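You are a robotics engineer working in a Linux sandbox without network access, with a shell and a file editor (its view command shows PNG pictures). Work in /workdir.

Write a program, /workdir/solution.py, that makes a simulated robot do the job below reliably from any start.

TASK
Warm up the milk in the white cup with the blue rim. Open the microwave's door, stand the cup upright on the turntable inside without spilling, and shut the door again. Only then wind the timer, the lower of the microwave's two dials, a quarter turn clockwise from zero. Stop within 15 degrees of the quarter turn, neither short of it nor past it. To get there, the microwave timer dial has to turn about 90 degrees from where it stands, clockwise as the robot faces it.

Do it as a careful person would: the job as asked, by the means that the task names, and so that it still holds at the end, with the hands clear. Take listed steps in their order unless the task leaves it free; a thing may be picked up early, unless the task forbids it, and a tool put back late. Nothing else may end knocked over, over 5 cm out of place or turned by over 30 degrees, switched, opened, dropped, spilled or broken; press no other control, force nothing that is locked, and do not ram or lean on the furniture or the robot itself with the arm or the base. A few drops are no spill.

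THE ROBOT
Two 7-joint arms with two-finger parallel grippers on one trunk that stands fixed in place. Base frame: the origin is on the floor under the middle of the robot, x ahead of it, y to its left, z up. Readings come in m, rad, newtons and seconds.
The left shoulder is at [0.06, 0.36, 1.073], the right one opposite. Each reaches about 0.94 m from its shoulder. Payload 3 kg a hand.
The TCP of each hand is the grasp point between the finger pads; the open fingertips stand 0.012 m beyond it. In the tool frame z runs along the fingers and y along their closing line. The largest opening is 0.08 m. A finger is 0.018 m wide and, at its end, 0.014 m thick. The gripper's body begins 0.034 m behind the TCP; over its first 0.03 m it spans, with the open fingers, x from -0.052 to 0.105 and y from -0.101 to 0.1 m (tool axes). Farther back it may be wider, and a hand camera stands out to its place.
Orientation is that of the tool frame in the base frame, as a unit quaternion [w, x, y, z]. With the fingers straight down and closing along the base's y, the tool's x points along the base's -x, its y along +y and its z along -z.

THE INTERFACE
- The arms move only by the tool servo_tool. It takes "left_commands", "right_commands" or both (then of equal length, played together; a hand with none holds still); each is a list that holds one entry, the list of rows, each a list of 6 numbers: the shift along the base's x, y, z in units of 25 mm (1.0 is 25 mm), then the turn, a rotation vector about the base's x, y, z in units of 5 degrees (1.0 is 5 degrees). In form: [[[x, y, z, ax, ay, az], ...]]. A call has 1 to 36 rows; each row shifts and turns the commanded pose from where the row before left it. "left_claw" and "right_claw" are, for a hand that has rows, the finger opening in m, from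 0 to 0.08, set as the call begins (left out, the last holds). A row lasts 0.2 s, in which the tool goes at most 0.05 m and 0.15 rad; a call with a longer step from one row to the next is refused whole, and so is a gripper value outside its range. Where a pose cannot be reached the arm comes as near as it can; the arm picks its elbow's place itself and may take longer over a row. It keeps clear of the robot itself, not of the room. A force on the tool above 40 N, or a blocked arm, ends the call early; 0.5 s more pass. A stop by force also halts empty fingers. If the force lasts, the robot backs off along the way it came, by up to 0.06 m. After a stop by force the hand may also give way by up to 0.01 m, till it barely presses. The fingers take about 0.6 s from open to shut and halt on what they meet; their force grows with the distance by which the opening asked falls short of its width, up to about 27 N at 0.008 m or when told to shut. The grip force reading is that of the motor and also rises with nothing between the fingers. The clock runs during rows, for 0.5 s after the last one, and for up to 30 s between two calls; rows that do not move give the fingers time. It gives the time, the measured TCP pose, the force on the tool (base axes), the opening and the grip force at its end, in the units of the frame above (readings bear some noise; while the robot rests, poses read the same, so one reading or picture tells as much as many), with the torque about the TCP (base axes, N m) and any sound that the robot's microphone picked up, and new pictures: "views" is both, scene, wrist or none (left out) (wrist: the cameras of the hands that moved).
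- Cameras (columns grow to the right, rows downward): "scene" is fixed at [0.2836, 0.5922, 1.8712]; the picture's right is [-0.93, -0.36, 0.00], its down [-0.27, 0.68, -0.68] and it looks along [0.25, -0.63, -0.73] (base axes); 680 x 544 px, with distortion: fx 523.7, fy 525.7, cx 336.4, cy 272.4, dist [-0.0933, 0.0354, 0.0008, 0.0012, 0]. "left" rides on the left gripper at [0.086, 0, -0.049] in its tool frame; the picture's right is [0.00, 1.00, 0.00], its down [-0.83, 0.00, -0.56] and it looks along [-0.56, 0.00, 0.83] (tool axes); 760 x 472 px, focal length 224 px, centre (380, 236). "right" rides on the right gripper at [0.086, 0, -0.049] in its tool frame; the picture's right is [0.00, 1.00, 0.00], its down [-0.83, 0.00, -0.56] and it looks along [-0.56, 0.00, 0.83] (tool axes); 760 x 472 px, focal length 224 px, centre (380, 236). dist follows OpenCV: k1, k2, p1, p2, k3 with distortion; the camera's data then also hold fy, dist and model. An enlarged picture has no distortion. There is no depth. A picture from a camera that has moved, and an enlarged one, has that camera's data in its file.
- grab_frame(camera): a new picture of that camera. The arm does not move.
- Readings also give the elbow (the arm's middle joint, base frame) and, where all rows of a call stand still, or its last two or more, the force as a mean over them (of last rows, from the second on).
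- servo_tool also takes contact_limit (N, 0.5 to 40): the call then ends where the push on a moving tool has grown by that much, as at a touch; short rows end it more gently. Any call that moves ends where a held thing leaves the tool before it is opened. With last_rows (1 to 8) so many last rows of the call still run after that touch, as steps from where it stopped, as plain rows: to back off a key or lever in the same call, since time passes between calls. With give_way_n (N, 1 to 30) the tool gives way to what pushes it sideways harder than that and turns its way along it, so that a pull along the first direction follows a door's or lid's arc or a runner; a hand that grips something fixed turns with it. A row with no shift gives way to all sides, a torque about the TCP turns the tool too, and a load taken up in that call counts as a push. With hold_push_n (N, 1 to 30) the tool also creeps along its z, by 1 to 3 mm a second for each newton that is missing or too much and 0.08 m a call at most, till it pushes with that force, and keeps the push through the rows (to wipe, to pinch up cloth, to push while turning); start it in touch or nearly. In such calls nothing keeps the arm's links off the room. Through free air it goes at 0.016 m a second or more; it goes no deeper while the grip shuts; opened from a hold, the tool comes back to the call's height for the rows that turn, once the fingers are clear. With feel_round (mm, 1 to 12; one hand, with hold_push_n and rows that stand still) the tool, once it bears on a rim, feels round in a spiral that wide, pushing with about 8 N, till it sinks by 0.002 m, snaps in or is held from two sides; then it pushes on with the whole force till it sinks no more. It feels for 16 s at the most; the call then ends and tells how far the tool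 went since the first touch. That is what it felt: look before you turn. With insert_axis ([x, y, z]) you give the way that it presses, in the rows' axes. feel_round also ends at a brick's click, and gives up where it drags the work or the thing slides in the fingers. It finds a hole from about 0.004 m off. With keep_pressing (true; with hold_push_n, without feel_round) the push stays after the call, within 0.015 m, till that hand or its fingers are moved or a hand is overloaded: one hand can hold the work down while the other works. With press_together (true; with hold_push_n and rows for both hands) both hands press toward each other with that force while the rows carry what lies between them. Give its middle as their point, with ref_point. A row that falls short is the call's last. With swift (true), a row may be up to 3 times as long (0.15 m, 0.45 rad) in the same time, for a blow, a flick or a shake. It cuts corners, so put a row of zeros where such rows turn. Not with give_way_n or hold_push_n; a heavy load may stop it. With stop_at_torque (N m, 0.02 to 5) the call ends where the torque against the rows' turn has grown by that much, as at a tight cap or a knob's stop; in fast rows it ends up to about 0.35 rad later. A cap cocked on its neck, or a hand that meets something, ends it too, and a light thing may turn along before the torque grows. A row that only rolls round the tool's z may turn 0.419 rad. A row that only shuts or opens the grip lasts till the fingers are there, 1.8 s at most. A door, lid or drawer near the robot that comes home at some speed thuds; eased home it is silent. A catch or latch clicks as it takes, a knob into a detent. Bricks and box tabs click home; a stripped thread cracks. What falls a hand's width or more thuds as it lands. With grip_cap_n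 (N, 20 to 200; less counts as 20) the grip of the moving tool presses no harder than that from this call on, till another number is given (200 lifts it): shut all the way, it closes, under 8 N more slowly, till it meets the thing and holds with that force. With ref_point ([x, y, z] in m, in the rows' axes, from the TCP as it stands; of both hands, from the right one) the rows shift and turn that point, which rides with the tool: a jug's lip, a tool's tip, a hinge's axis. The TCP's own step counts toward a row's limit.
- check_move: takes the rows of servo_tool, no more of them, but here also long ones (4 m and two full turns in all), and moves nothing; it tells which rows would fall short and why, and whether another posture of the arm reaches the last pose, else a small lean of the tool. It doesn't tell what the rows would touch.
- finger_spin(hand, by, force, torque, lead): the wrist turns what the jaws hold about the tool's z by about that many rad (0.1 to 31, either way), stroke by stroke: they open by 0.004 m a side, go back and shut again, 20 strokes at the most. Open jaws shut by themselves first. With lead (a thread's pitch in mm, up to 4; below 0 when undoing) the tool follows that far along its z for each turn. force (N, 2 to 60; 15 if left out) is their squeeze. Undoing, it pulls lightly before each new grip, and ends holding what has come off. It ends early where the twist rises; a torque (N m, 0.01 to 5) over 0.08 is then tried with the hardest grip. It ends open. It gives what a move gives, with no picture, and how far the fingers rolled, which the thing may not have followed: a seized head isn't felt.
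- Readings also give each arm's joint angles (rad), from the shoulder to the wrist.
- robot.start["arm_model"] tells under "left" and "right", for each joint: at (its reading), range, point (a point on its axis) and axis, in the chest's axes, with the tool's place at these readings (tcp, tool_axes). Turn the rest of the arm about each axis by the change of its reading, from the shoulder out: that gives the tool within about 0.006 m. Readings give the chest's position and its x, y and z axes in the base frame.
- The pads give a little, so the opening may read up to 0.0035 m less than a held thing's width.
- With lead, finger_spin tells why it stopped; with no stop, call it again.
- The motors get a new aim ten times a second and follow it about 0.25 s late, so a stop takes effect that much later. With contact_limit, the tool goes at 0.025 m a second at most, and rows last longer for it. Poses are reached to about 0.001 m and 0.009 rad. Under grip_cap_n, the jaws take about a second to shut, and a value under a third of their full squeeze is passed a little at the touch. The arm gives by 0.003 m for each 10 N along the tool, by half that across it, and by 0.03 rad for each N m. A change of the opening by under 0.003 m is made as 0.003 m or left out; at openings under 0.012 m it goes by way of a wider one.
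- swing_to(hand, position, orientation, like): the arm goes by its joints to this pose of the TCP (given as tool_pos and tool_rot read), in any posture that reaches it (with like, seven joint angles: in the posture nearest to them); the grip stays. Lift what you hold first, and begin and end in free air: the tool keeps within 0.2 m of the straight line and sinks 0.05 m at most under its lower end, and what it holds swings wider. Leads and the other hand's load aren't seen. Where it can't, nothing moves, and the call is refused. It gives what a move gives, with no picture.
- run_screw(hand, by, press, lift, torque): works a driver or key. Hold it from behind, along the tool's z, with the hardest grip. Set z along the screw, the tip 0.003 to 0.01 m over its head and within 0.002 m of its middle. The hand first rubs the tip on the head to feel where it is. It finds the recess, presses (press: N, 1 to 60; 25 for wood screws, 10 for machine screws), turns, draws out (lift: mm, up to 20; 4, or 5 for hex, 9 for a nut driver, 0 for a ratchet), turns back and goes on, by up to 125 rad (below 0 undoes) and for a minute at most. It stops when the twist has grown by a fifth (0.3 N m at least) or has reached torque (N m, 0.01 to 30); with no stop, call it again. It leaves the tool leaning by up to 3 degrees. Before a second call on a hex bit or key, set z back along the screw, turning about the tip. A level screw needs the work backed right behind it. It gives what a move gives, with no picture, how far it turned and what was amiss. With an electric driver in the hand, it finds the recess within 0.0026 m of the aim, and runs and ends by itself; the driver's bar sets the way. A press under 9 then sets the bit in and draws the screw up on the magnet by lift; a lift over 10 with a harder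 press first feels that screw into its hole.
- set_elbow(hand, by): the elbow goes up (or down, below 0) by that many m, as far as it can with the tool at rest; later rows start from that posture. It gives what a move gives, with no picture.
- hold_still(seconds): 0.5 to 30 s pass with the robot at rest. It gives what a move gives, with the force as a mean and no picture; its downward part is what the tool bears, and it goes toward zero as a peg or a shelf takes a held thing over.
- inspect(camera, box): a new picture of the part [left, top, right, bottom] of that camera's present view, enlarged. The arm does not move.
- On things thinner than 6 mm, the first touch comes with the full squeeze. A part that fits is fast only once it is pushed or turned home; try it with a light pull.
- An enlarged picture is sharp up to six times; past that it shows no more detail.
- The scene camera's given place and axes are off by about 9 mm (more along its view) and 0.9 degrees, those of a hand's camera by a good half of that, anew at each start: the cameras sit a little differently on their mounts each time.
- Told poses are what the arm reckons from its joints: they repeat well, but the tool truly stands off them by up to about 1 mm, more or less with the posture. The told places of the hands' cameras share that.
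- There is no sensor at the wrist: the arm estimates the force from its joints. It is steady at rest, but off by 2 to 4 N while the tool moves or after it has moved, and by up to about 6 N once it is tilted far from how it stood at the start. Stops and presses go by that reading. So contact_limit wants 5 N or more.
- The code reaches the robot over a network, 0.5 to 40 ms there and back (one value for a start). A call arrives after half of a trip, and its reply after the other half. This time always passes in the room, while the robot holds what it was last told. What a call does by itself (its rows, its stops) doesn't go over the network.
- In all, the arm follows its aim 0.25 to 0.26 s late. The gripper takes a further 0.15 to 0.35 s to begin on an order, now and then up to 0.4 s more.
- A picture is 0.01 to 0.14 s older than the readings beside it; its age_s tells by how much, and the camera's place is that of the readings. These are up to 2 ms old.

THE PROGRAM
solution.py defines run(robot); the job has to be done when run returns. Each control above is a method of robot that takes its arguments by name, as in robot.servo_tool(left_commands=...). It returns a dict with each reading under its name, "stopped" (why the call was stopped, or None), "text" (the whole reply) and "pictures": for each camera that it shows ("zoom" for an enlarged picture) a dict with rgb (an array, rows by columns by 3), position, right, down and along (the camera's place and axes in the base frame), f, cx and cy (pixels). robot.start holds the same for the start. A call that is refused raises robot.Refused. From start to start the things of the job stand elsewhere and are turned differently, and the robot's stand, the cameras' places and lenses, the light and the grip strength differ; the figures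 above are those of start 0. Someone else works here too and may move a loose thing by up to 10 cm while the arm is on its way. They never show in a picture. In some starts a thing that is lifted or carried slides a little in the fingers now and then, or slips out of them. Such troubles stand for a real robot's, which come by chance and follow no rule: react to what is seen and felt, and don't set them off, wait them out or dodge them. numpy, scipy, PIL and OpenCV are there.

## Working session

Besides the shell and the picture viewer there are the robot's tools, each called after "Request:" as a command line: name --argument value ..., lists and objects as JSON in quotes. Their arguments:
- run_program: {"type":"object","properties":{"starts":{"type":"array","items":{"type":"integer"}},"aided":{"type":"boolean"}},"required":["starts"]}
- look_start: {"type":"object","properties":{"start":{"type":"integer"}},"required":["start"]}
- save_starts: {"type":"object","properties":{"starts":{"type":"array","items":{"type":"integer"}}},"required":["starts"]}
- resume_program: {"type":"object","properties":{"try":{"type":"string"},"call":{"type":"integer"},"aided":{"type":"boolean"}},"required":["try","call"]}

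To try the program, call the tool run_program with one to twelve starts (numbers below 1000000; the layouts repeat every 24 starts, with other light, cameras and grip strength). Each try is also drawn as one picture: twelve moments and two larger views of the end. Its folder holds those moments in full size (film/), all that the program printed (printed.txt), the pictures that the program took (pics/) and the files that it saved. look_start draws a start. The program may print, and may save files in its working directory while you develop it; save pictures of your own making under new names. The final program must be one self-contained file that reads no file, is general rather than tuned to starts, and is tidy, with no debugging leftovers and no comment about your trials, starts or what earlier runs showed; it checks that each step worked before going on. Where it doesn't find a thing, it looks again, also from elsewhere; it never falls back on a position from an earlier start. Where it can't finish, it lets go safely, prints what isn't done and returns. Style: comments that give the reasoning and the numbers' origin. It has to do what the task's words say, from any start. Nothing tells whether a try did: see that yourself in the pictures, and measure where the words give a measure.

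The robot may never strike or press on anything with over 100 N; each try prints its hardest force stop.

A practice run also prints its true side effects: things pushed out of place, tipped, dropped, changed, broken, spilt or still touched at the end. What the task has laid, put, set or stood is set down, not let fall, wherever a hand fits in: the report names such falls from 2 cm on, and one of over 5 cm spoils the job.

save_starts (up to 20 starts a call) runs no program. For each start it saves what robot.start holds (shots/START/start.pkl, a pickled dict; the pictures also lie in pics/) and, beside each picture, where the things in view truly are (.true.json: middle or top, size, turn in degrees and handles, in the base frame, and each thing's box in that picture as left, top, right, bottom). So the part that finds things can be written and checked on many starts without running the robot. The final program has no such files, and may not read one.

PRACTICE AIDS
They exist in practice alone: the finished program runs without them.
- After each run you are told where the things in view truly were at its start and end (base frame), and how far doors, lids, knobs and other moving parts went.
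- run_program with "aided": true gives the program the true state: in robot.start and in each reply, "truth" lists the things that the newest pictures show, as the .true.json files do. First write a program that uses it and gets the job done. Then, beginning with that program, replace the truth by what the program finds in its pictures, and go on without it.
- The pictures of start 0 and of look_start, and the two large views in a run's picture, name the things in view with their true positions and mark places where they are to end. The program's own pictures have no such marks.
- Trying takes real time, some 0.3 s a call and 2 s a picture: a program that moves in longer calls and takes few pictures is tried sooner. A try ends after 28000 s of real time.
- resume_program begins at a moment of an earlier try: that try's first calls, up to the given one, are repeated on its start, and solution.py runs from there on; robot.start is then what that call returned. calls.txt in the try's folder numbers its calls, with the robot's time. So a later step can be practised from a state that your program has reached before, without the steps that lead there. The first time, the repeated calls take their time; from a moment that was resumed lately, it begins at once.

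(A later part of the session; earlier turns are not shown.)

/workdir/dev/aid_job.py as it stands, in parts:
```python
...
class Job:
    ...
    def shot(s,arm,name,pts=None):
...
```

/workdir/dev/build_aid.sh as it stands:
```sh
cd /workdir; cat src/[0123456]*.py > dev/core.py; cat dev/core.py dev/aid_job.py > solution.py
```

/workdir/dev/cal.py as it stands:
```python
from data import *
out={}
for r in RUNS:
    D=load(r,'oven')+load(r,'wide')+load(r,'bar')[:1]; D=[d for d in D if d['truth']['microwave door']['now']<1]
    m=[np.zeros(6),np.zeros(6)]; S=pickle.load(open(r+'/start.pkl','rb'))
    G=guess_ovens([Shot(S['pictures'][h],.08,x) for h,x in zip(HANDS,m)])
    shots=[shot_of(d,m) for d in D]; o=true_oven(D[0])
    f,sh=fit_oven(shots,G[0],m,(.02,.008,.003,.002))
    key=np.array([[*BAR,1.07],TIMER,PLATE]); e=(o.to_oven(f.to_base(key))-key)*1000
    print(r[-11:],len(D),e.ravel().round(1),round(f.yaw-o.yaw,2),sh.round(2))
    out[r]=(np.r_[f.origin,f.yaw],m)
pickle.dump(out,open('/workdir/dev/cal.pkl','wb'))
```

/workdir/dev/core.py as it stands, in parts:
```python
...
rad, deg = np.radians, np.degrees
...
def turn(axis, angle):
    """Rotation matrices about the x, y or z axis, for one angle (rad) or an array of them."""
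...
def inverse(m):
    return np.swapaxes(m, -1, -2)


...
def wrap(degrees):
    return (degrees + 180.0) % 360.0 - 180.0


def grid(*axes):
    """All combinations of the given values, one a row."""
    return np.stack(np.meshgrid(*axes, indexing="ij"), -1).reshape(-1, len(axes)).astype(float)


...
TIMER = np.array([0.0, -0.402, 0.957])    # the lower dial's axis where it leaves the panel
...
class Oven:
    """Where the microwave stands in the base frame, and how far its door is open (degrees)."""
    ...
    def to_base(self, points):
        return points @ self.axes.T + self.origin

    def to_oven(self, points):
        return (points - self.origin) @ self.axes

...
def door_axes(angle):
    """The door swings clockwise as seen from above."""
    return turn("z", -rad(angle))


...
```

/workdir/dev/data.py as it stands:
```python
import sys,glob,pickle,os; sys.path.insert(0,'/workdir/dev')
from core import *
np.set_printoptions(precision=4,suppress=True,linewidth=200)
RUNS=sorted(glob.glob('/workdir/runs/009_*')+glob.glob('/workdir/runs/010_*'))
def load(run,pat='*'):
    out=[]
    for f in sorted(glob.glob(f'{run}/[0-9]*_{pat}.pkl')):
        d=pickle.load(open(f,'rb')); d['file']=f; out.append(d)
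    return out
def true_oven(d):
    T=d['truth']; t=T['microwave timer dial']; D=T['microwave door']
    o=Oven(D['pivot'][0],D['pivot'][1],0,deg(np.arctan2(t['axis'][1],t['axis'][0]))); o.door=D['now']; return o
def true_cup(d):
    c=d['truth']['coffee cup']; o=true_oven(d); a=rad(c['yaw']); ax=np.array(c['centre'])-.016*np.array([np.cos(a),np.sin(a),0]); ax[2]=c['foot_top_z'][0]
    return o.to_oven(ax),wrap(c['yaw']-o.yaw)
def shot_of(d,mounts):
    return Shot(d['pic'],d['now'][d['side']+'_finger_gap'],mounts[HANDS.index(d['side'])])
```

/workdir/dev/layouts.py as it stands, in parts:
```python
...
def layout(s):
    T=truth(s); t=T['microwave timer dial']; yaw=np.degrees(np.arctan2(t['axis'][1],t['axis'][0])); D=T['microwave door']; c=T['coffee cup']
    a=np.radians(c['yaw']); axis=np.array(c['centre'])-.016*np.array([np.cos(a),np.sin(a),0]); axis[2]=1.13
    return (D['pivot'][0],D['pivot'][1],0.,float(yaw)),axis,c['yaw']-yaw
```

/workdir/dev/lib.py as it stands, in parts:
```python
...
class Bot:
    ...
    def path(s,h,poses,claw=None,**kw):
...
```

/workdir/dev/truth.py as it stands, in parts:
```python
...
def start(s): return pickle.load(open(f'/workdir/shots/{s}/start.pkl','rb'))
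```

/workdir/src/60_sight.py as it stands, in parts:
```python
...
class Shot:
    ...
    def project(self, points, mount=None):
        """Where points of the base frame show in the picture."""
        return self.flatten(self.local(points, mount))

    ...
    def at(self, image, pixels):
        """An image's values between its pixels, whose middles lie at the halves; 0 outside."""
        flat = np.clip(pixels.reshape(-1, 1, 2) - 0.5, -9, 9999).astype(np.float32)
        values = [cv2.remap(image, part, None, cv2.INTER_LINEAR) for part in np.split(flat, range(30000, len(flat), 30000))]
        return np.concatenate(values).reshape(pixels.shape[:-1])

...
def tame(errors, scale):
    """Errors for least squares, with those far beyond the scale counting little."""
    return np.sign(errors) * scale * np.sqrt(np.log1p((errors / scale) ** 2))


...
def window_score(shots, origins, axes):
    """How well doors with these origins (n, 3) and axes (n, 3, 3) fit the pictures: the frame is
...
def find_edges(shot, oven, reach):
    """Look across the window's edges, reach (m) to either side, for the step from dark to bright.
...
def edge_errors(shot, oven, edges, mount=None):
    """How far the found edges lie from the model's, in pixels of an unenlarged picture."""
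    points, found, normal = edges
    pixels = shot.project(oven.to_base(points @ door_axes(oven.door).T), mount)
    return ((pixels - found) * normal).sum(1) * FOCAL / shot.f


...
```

View /workdir/dev/m1.png

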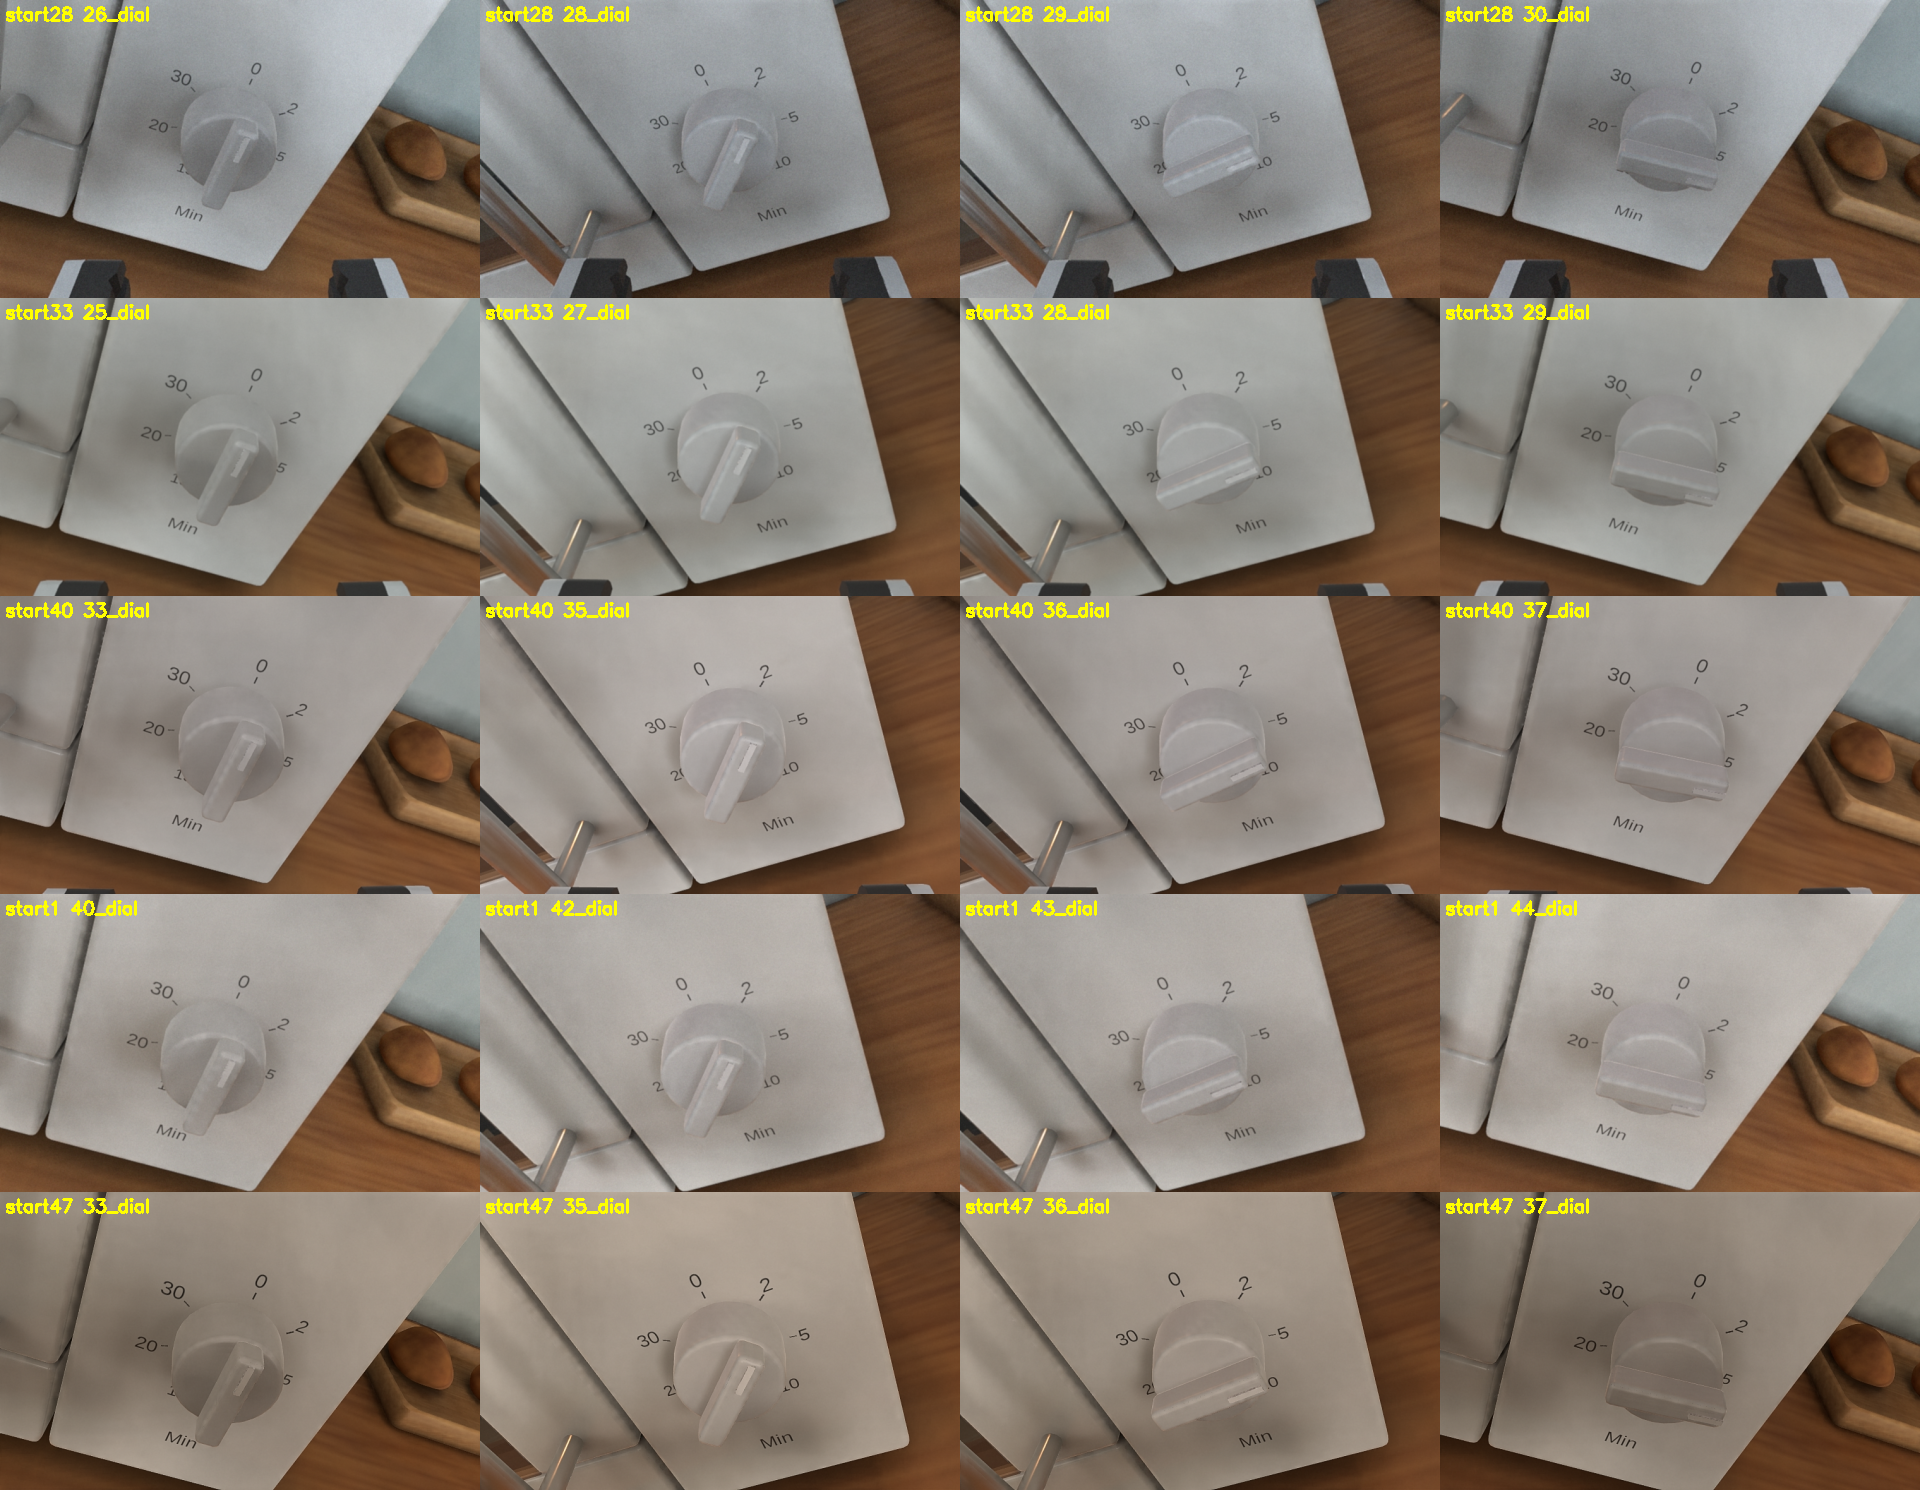

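```bash
cd /workdir; cat >> src/60_sight.py <<'E'


def door_angle(shot, oven):
    """How far the door is open, in degrees, and the share of its window's edge that fits."""
    def errors(v):
        trial.door = v[0]
        return edge_errors(shot, trial, edges)

    angles = np.arange(-2, 102.1, 0.5)
    score = window_score([shot], np.tile(oven.origin, (len(angles), 1)), oven.axes @ door_axes(angles))
    trial = Oven(*oven.origin, oven.yaw)
    trial.door = begin = np.median(angles[score > score.max() - 0.03])
    for reach in (0.02, 0.008, 0.003):
        edges = find_edges(shot, trial, reach)
        trial.door = least_squares(lambda v: np.r_[tame(errors(v), 200 * reach), 0.01 * (v - begin)], [trial.door]).x[0]
    return trial.door, (np.abs(errors([trial.door])) < 2).sum() / 80


def dial_angle(shot, oven):
    """The timer's turn from zero, in degrees, by the long edges of its ridge, which stands upright
    at zero; and how far these edges stand out from any other direction."""
    angles = np.arange(-30.0, 150.0)
    flat = grid([-0.032], np.linspace(-0.011, 0.011, 111), np.linspace(-0.014, 0.014, 57))
    pixels = shot.project(oven.to_base(TIMER + flat @ inverse(turn("x", rad(angles)))))
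    patch = shot.at(cv2.GaussianBlur(np.log(shot.grey + 10), (0, 0), 1.0), pixels).reshape(-1, 111, 57)
    # The edges are faint, 2 % of the brightness; the black figures round the dial must not outweigh them.
    score = (np.tanh(np.diff(patch, axis=1) / 0.01).mean(2) ** 2).mean(1)
    angle = angles[score.argmax()]
    return angle, score.max() / (score[np.abs(wrap(2 * (angles - angle))) > 40].max() + 1e-9)
E
sh dev/build_aid.sh; cat > dev/v9.py <<'E'
from data import *
CAL=pickle.load(open('/workdir/dev/cal.pkl','rb'))
for r in RUNS:
    v,m=CAL[r]; o=Oven(*v); out=r[-8:]
    for d in load(r,'dial'):
        a,c=dial_angle(shot_of(d,m),o); t=d['truth']['microwave timer dial']['now']; out+=' | %5.1f %+5.1f c%4.1f'%(t,a-t,c)
    out+='   DOOR'
    for d in load(r,'bar'):
        a,c=door_angle(shot_of(d,m),o); t=d['truth']['microwave door']['now']; out+=' | %5.1f %+5.1f s%.2f'%(t,a-t,c)
    print(out)
E
python3 dev/v9.py
```

```text
9_start1 |   0.0  +1.0 c 2.9 |  43.5  +0.5 c 5.5 |  84.9  +0.1 c 9.9 |  84.1  -0.1 c 8.2   DOOR |   0.0  -0.0 s1.00 |  98.8  -0.5 s0.88 |  98.8  -0.3 s0.82 |   0.0  -0.2 s1.00
_start11 |   0.0  +1.0 c 4.6 |  44.0  +0.0 c 3.8 |  85.9  +0.1 c 6.2 |  84.9  +0.1 c 7.7   DOOR |   0.0  +0.0 s1.00 |  99.1  -0.2 s0.71 |  99.1  -0.2 s0.71 |  -0.0  +0.0 s1.00
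_start16   DOOR |   0.0  +0.0 s0.88 |  99.1  -0.3 s0.65
9_start2 |   0.0  +0.0 c 5.8 |  44.1  -0.1 c 3.2 |  85.9  +0.1 c 4.5 |  85.0  +0.0 c 7.5   DOOR |   0.0  -0.0 s1.00 |  98.9  -0.5 s0.86 |  98.9  -0.5 s0.71 |  -0.0  -0.2 s0.82
9_start3 |   0.0  +0.0 c 2.6 |  43.6  +0.4 c 5.0 |  85.9  +0.1 c 5.1 |  85.0  -1.0 c 4.2   DOOR |   0.0  +0.0 s1.00 |  98.8  -1.7 s0.66 |  98.8  -1.5 s0.42 |  -0.0  -0.0 s0.64
9_start9   DOOR
_start28 |   0.0  +0.0 c 2.9 |  43.6  +0.4 c 5.7 |  85.2  -0.2 c 7.8 |  84.4  -0.4 c 5.1   DOOR |   0.0  -0.0 s1.00 |  99.0  -0.1 s0.79 |  99.0  -0.0 s0.76 |  -0.0  +0.2 s1.00
_start29 |   0.0  +0.0 c 4.1 |  44.2  -0.2 c 4.2 |  86.7  +0.3 c 5.0 |  85.8  +0.2 c 6.0   DOOR |   0.0  -0.0 s1.00 |  99.0  +0.1 s0.84 |  99.0  +0.1 s0.84 |  -0.0  +0.5 s1.00
_start30 |   0.0  +0.0 c 4.0 |  43.8  +0.2 c 5.2 |  85.5  +0.5 c 6.2 |  84.6  -0.6 c 6.4   DOOR |   0.0  +0.0 s0.66 |  98.8  -0.3 s0.51 |  98.8  -0.4 s0.51 |  -0.0  +0.2 s0.79
_start31 |   0.0  +0.0 c 5.0 |  43.8  +0.2 c 5.6 |  85.8  +0.2 c 7.5 |  84.9  +0.1 c 9.0   DOOR |   0.0  +0.1 s1.00 |  99.1  +0.2 s0.82 |  99.1  +0.1 s0.86 |  -0.0  +0.1 s1.00
_start33 |   0.0  +0.0 c 2.7 |  43.6  +0.4 c 5.9 |  84.7  +0.3 c10.9 |  83.8  +0.2 c 5.3   DOOR |   0.0  +0.0 s1.00 |  99.2  -0.2 s0.89 |  99.2  -0.1 s0.89 |  -0.0  +0.2 s1.00
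_start34 |   0.0  +0.0 c 4.7 |  43.7  +0.3 c 6.1 |  85.3  +0.7 c 9.4 |  84.4  +0.6 c 6.7   DOOR |   0.0  +0.0 s1.00 |  99.2  -0.0 s1.00 |  99.2  -0.0 s0.96 |  -0.0  +0.2 s1.00
_start39   DOOR
_start40 |   0.0  +1.0 c 5.6 |  43.5  +0.5 c 6.9 |  83.3  +0.7 c10.7 |  82.4  +0.6 c 5.8   DOOR |   0.0  +0.0 s0.82 |  99.2  -0.5 s0.57 |  99.2  -0.5 s0.76 |  -0.0  -0.6 s0.82
_start41 |   0.0  +0.0 c 4.9 |  43.9  +0.1 c 2.8 |  85.8  +0.2 c 5.8 |  84.9  +0.1 c 6.7   DOOR |   0.0  -0.0 s1.00 |  98.9  -0.5 s1.00 |  98.9  -0.6 s1.00 |  -0.0  -0.0 s1.00
_start43 |   0.0  +1.0 c 3.3 |  43.6  -0.6 c 6.2 |  85.2  -0.2 c 8.2 |  84.4  -0.4 c 5.6   DOOR |   0.0  +0.0 s1.00 |  98.9  +0.1 s0.79 |  98.9  -0.1 s0.70 |  -0.0  +0.0 s1.00
_start44 |   0.0  +1.0 c 3.2 |  43.9  +0.1 c 9.4 |  86.1  -0.1 c 8.2 |  85.2  -0.2 c 9.8   DOOR |   0.0  +0.1 s1.00 |  98.9  +0.4 s0.75 |  98.9  +0.3 s0.75 |  -0.0  +0.1 s1.00
_start47 |   0.0  +0.0 c 2.6 |  43.7  +0.3 c 7.0 |  85.3  -0.3 c 7.3 |  84.4  -0.4 c 9.6   DOOR |   0.0  +0.0 s1.00 |  99.2  +0.2 s0.79 |  99.2  +0.3 s0.79 |  -0.0  -0.1 s1.00
```

```bash
cd /workdir
cat dev/t2.py dev/t3.py dev/t4.py dev/viz.py; python3 - <<'E'
import sys; sys.path.insert(0,'dev')
from core import *; from layouts import *
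np.set_printoptions(precision=3,suppress=True)
for s in range(28):
    o,c,h=layout(s); O=Oven(*o); print(s,np.array(o),O.to_oven(c),round(wrap(h)),start(s)['chest position'])
E
```

```text
import sys,time; sys.path.insert(0,'dev')
import core as C
from core import *; from layouts import *
np.set_printoptions(precision=3,suppress=True,linewidth=200)
def S(p):
    if p is None: return 'NONE'
    return p.arm.side[0].upper()+' w%.2f r%.2f '%(p.worth,p.room)+' '.join('%s=%s'%(k,np.round(v,3)) for k,v in p.__dict__.items() if k in ('hold','shut','wide','pitch','begin','yaw','spot_yaw'))+(' off %.3f'%np.linalg.norm(p.spot-PLATE) if hasattr(p,'gate') else '')
if __name__=='__main__':
  seen=set()
  for s in map(int,sys.argv[1:]):
    o,cup,hd=layout(s); P=Planner(start(s)); P.oven=Oven(*o); t=time.time(); foot=P.oven.to_oven(cup)
    print('==',s,np.round(o,2),foot[:2],round(wrap(hd)))
    if o not in seen:
        print('  door',S(P.door(0,99))); print('  dial',S(P.dial(45)),'%.1f'%(time.time()-t))
    seen.add(o); P.oven.door=99.
    for k in range(4):
        p=P.carry(foot,hd)
        if p is not None:
            print('  carry',S(p),'%.1f'%(time.time()-t))
            if p.room>.8 or k>0: break
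        p=P.stage(foot,hd)
        if p is None: print('  NO STAGE'); break
        hd=wrap(hd+p.spot_yaw-p.yaw); foot=p.spot; print('  stage',S(p),'->',hd)
import sys,time; sys.path.insert(0,'dev')
from t2 import *
for s in map(int,sys.argv[1:]):
    o,cup,hd=layout(s); P=Planner(start(s)); P.oven=Oven(*o); print('==',s,o)
    for a,b in ((0,99),(0,90),(0,80),(0,70),(0,60),(60,99),(70,99),(80,99),(85,99)):
        print(a,b,S(P.door(a,b)))
    for d in (99,90,80,70):
        P.oven.door=d
        for arm in P.arms:
            w=P.ways_in(arm); p=P.choose(arm,w[0],w[1],w[2],spot=w[4],spot_yaw=w[5],gate=w[6],hold=w[3]); print(d,arm.side,len(w[0]),S(p))
import sys,time; sys.path.insert(0,'dev')
from t2 import *
def parts(P,arm,q,door):
    m,r=arm.cover(q,True); n=len(r)-len(HAND_BALLS); o=P.other(arm); base,fore=4,sum(map(len,BALLS[:4]))+3
    return np.stack([arm.slack(q)/JOINT_ROOM,(room_distance(P.oven.to_oven(m[...,:n,:]),door)-r[:n]).min(-1)/ARM_ROOM,
      ball_gap(m,r,*o.cover(P.parked(o),True))/SELF_ROOM,ball_gap(m[...,fore:,:],r[fore:],m[...,:base+3,:],r[:base+3])/SELF_ROOM,(box_distance(m[...,base:,:],STAND)-r[base:]).min(-1)/SELF_ROOM],-1)
if __name__=='__main__':
  s=15
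  o,cup,hd=layout(s); P=Planner(start(s)); P.oven=Oven(*o)
  for hold in BAR_HOLDS[[0,1,3]]:
   for sl in (-22,-15,0,15,30):
    for back in (0,.08):
      p,r=backed(bar_pose(np.array([99.]),np.array([sl]),hold[None]),back)
      hr=P.hand_room((p[None],r[None]),99.,BAR_GAP)[0]
      out=[]
      for arm in P.arms:
        i,q=arm.postures(*P.oven.pose(p,r),200,P.rng)
        if len(q): c=parts(P,arm,q,99.); k=c.min(1).argmax(); out.append('%s %s q=%s'%(arm.side[0],c[k].round(1),q[k].round(1)))
      print(hold[:2],sl,back,'hand %.2f'%hr,*out)
import cv2, numpy as np
def view(C,O,arms,door,sc=600):
    "top, side(x-z), front(y-z) views in the oven frame; arms=[(Arm,q)]"
    ims=[]
    for ax,lo,hi in (((1,0),(.6,.4),(-.7,-.9)),((0,2),(-.8,1.75),(.4,.6)),((1,2),(.5,1.75),(-.7,.6))):
        lo,hi=np.array(lo),np.array(hi); sz=(np.abs(hi-lo)*sc).astype(int)
        im=np.full((sz[1],sz[0],3),255,np.uint8)
        f=lambda P:((np.asarray(P)[...,ax]-lo)/(hi-lo)*sz).astype(np.int32)
        def box(b,R,col):
            c=C.grid(b[:2],b[2:4],b[4:])@R.T
            cv2.polylines(im,[cv2.convexHull(np.ascontiguousarray(f(c)))],True,col,1)
        for b in C.FIXED: box(b,np.eye(3),(150,150,150))
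        for b in (C.DOOR_BOX[0],C.BAR_BOX[0]): box(b,C.door_axes(door),(0,0,255))
        for A,q in arms:
            m,r=A.cover(q,True); m=O.to_oven(m); d=C.room_distance(m,door)-r
            for a,b,e in zip(f(m),r,d): cv2.circle(im,tuple(map(int,a)),int(b*sc),(0,0,255) if e<.005 else (200,100,0),1)
        ims.append(im)
    H=max(i.shape[0] for i in ims)
    return np.hstack([np.vstack([i,np.full((H-i.shape[0],i.shape[1],3),255,np.uint8)]) for i in ims])
0 [0.692 0.218 0.    0.   ] [ 0.086 -0.27   1.13 ] -172 [0.0, -0.0001, 1.0729]
1 [ 0.618  0.219  0.    45.   ] [ 0.115 -0.153  1.13 ] -139 [0.0, 0.0, 1.073]
2 [0.692 0.418 0.    0.   ] [ 0.124 -0.365  1.13 ] 81 [0.0002, -0.0, 1.0731]
3 [ 0.792 -0.082  0.     0.   ] [ 0.119 -0.196  1.13 ] -98 [-0.0002, 0.0, 1.0729]
4 [0.692 0.218 0.    0.   ] [ 0.053 -0.399  1.13 ] 113 [-0.0001, 0.0001, 1.073]
5 [0.692 0.318 0.    0.   ] [ 0.105 -0.229  1.13 ] -62 [-0.0, -0.0, 1.073]
6 [ 0.792 -0.082  0.     0.   ] [ 0.138 -0.217  1.13 ] -1 [0.0001, -0.0001, 1.073]
7 [0.742 0.368 0.    0.   ] [ 0.157 -0.108  1.13 ] 17 [-0.0, 0.0002, 1.0729]
8 [0.692 0.318 0.    0.   ] [ 0.148 -0.217  1.13 ] 1 [-0.0, -0.0001, 1.073]
9 [0.692 0.118 0.    0.   ] [ 0.174 -0.428  1.13 ] 79 [0.0001, -0.0, 1.0728]
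10 [0.692 0.118 0.    0.   ] [ 0.175 -0.291  1.13 ] 147 [0.0001, -0.0, 1.0729]
11 [0.792 0.518 0.    0.   ] [ 0.066 -0.171  1.13 ] 75 [0.0, 0.0, 1.0731]
12 [0.692 0.218 0.    0.   ] [ 0.085 -0.188  1.13 ] 142 [-0.0, 0.0, 1.0729]
13 [0.692 0.168 0.    0.   ] [ 0.08  -0.116  1.13 ] 133 [0.0, 0.0, 1.073]
14 [0.692 0.218 0.    0.   ] [ 0.063 -0.184  1.13 ] -60 [0.0, 0.0001, 1.0729]
15 [ 0.547  0.361  0.    45.   ] [ 0.179 -0.202  1.13 ] 104 [-0.0001, -0.0002, 1.073]
16 [ 0.618  0.361  0.    45.   ] [ 0.129 -0.104  1.13 ] 80 [0.0, -0.0, 1.0729]
17 [0.742 0.368 0.    0.   ] [ 0.083 -0.437  1.13 ] 98 [0.0001, -0.0001, 1.0729]
18 [0.692 0.218 0.    0.   ] [ 0.101 -0.221  1.13 ] -154 [0.0001, 0.0001, 1.0728]
19 [0.692 0.168 0.    0.   ] [ 0.115 -0.428  1.13 ] -5 [-0.0001, 0.0001, 1.073]
20 [0.742 0.268 0.    0.   ] [ 0.145 -0.363  1.13 ] -118 [0.0001, -0.0, 1.0731]
21 [0.742 0.268 0.    0.   ] [ 0.095 -0.254  1.13 ] 158 [-0.0001, -0.0002, 1.0731]
22 [0.742 0.168 0.    0.   ] [ 0.055 -0.23   1.13 ] 35 [-0.0001, 0.0001, 1.073]
23 [0.692 0.118 0.    0.   ] [ 0.182 -0.309  1.13 ] -87 [-0.0002, -0.0, 1.073]
24 [0.692 0.218 0.    0.   ] [ 0.086 -0.27   1.13 ] -172 [0.0, 0.0, 1.073]
25 [ 0.618  0.219  0.    45.   ] [ 0.115 -0.153  1.13 ] -139 [0.0001, 0.0002, 1.0732]
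26 [0.692 0.418 0.    0.   ] [ 0.124 -0.365  1.13 ] 81 [-0.0, 0.0001, 1.0728]
27 [ 0.792 -0.082  0.     0.   ] [ 0.119 -0.196  1.13 ] -98 [-0.0, 0.0001, 1.0731]
```

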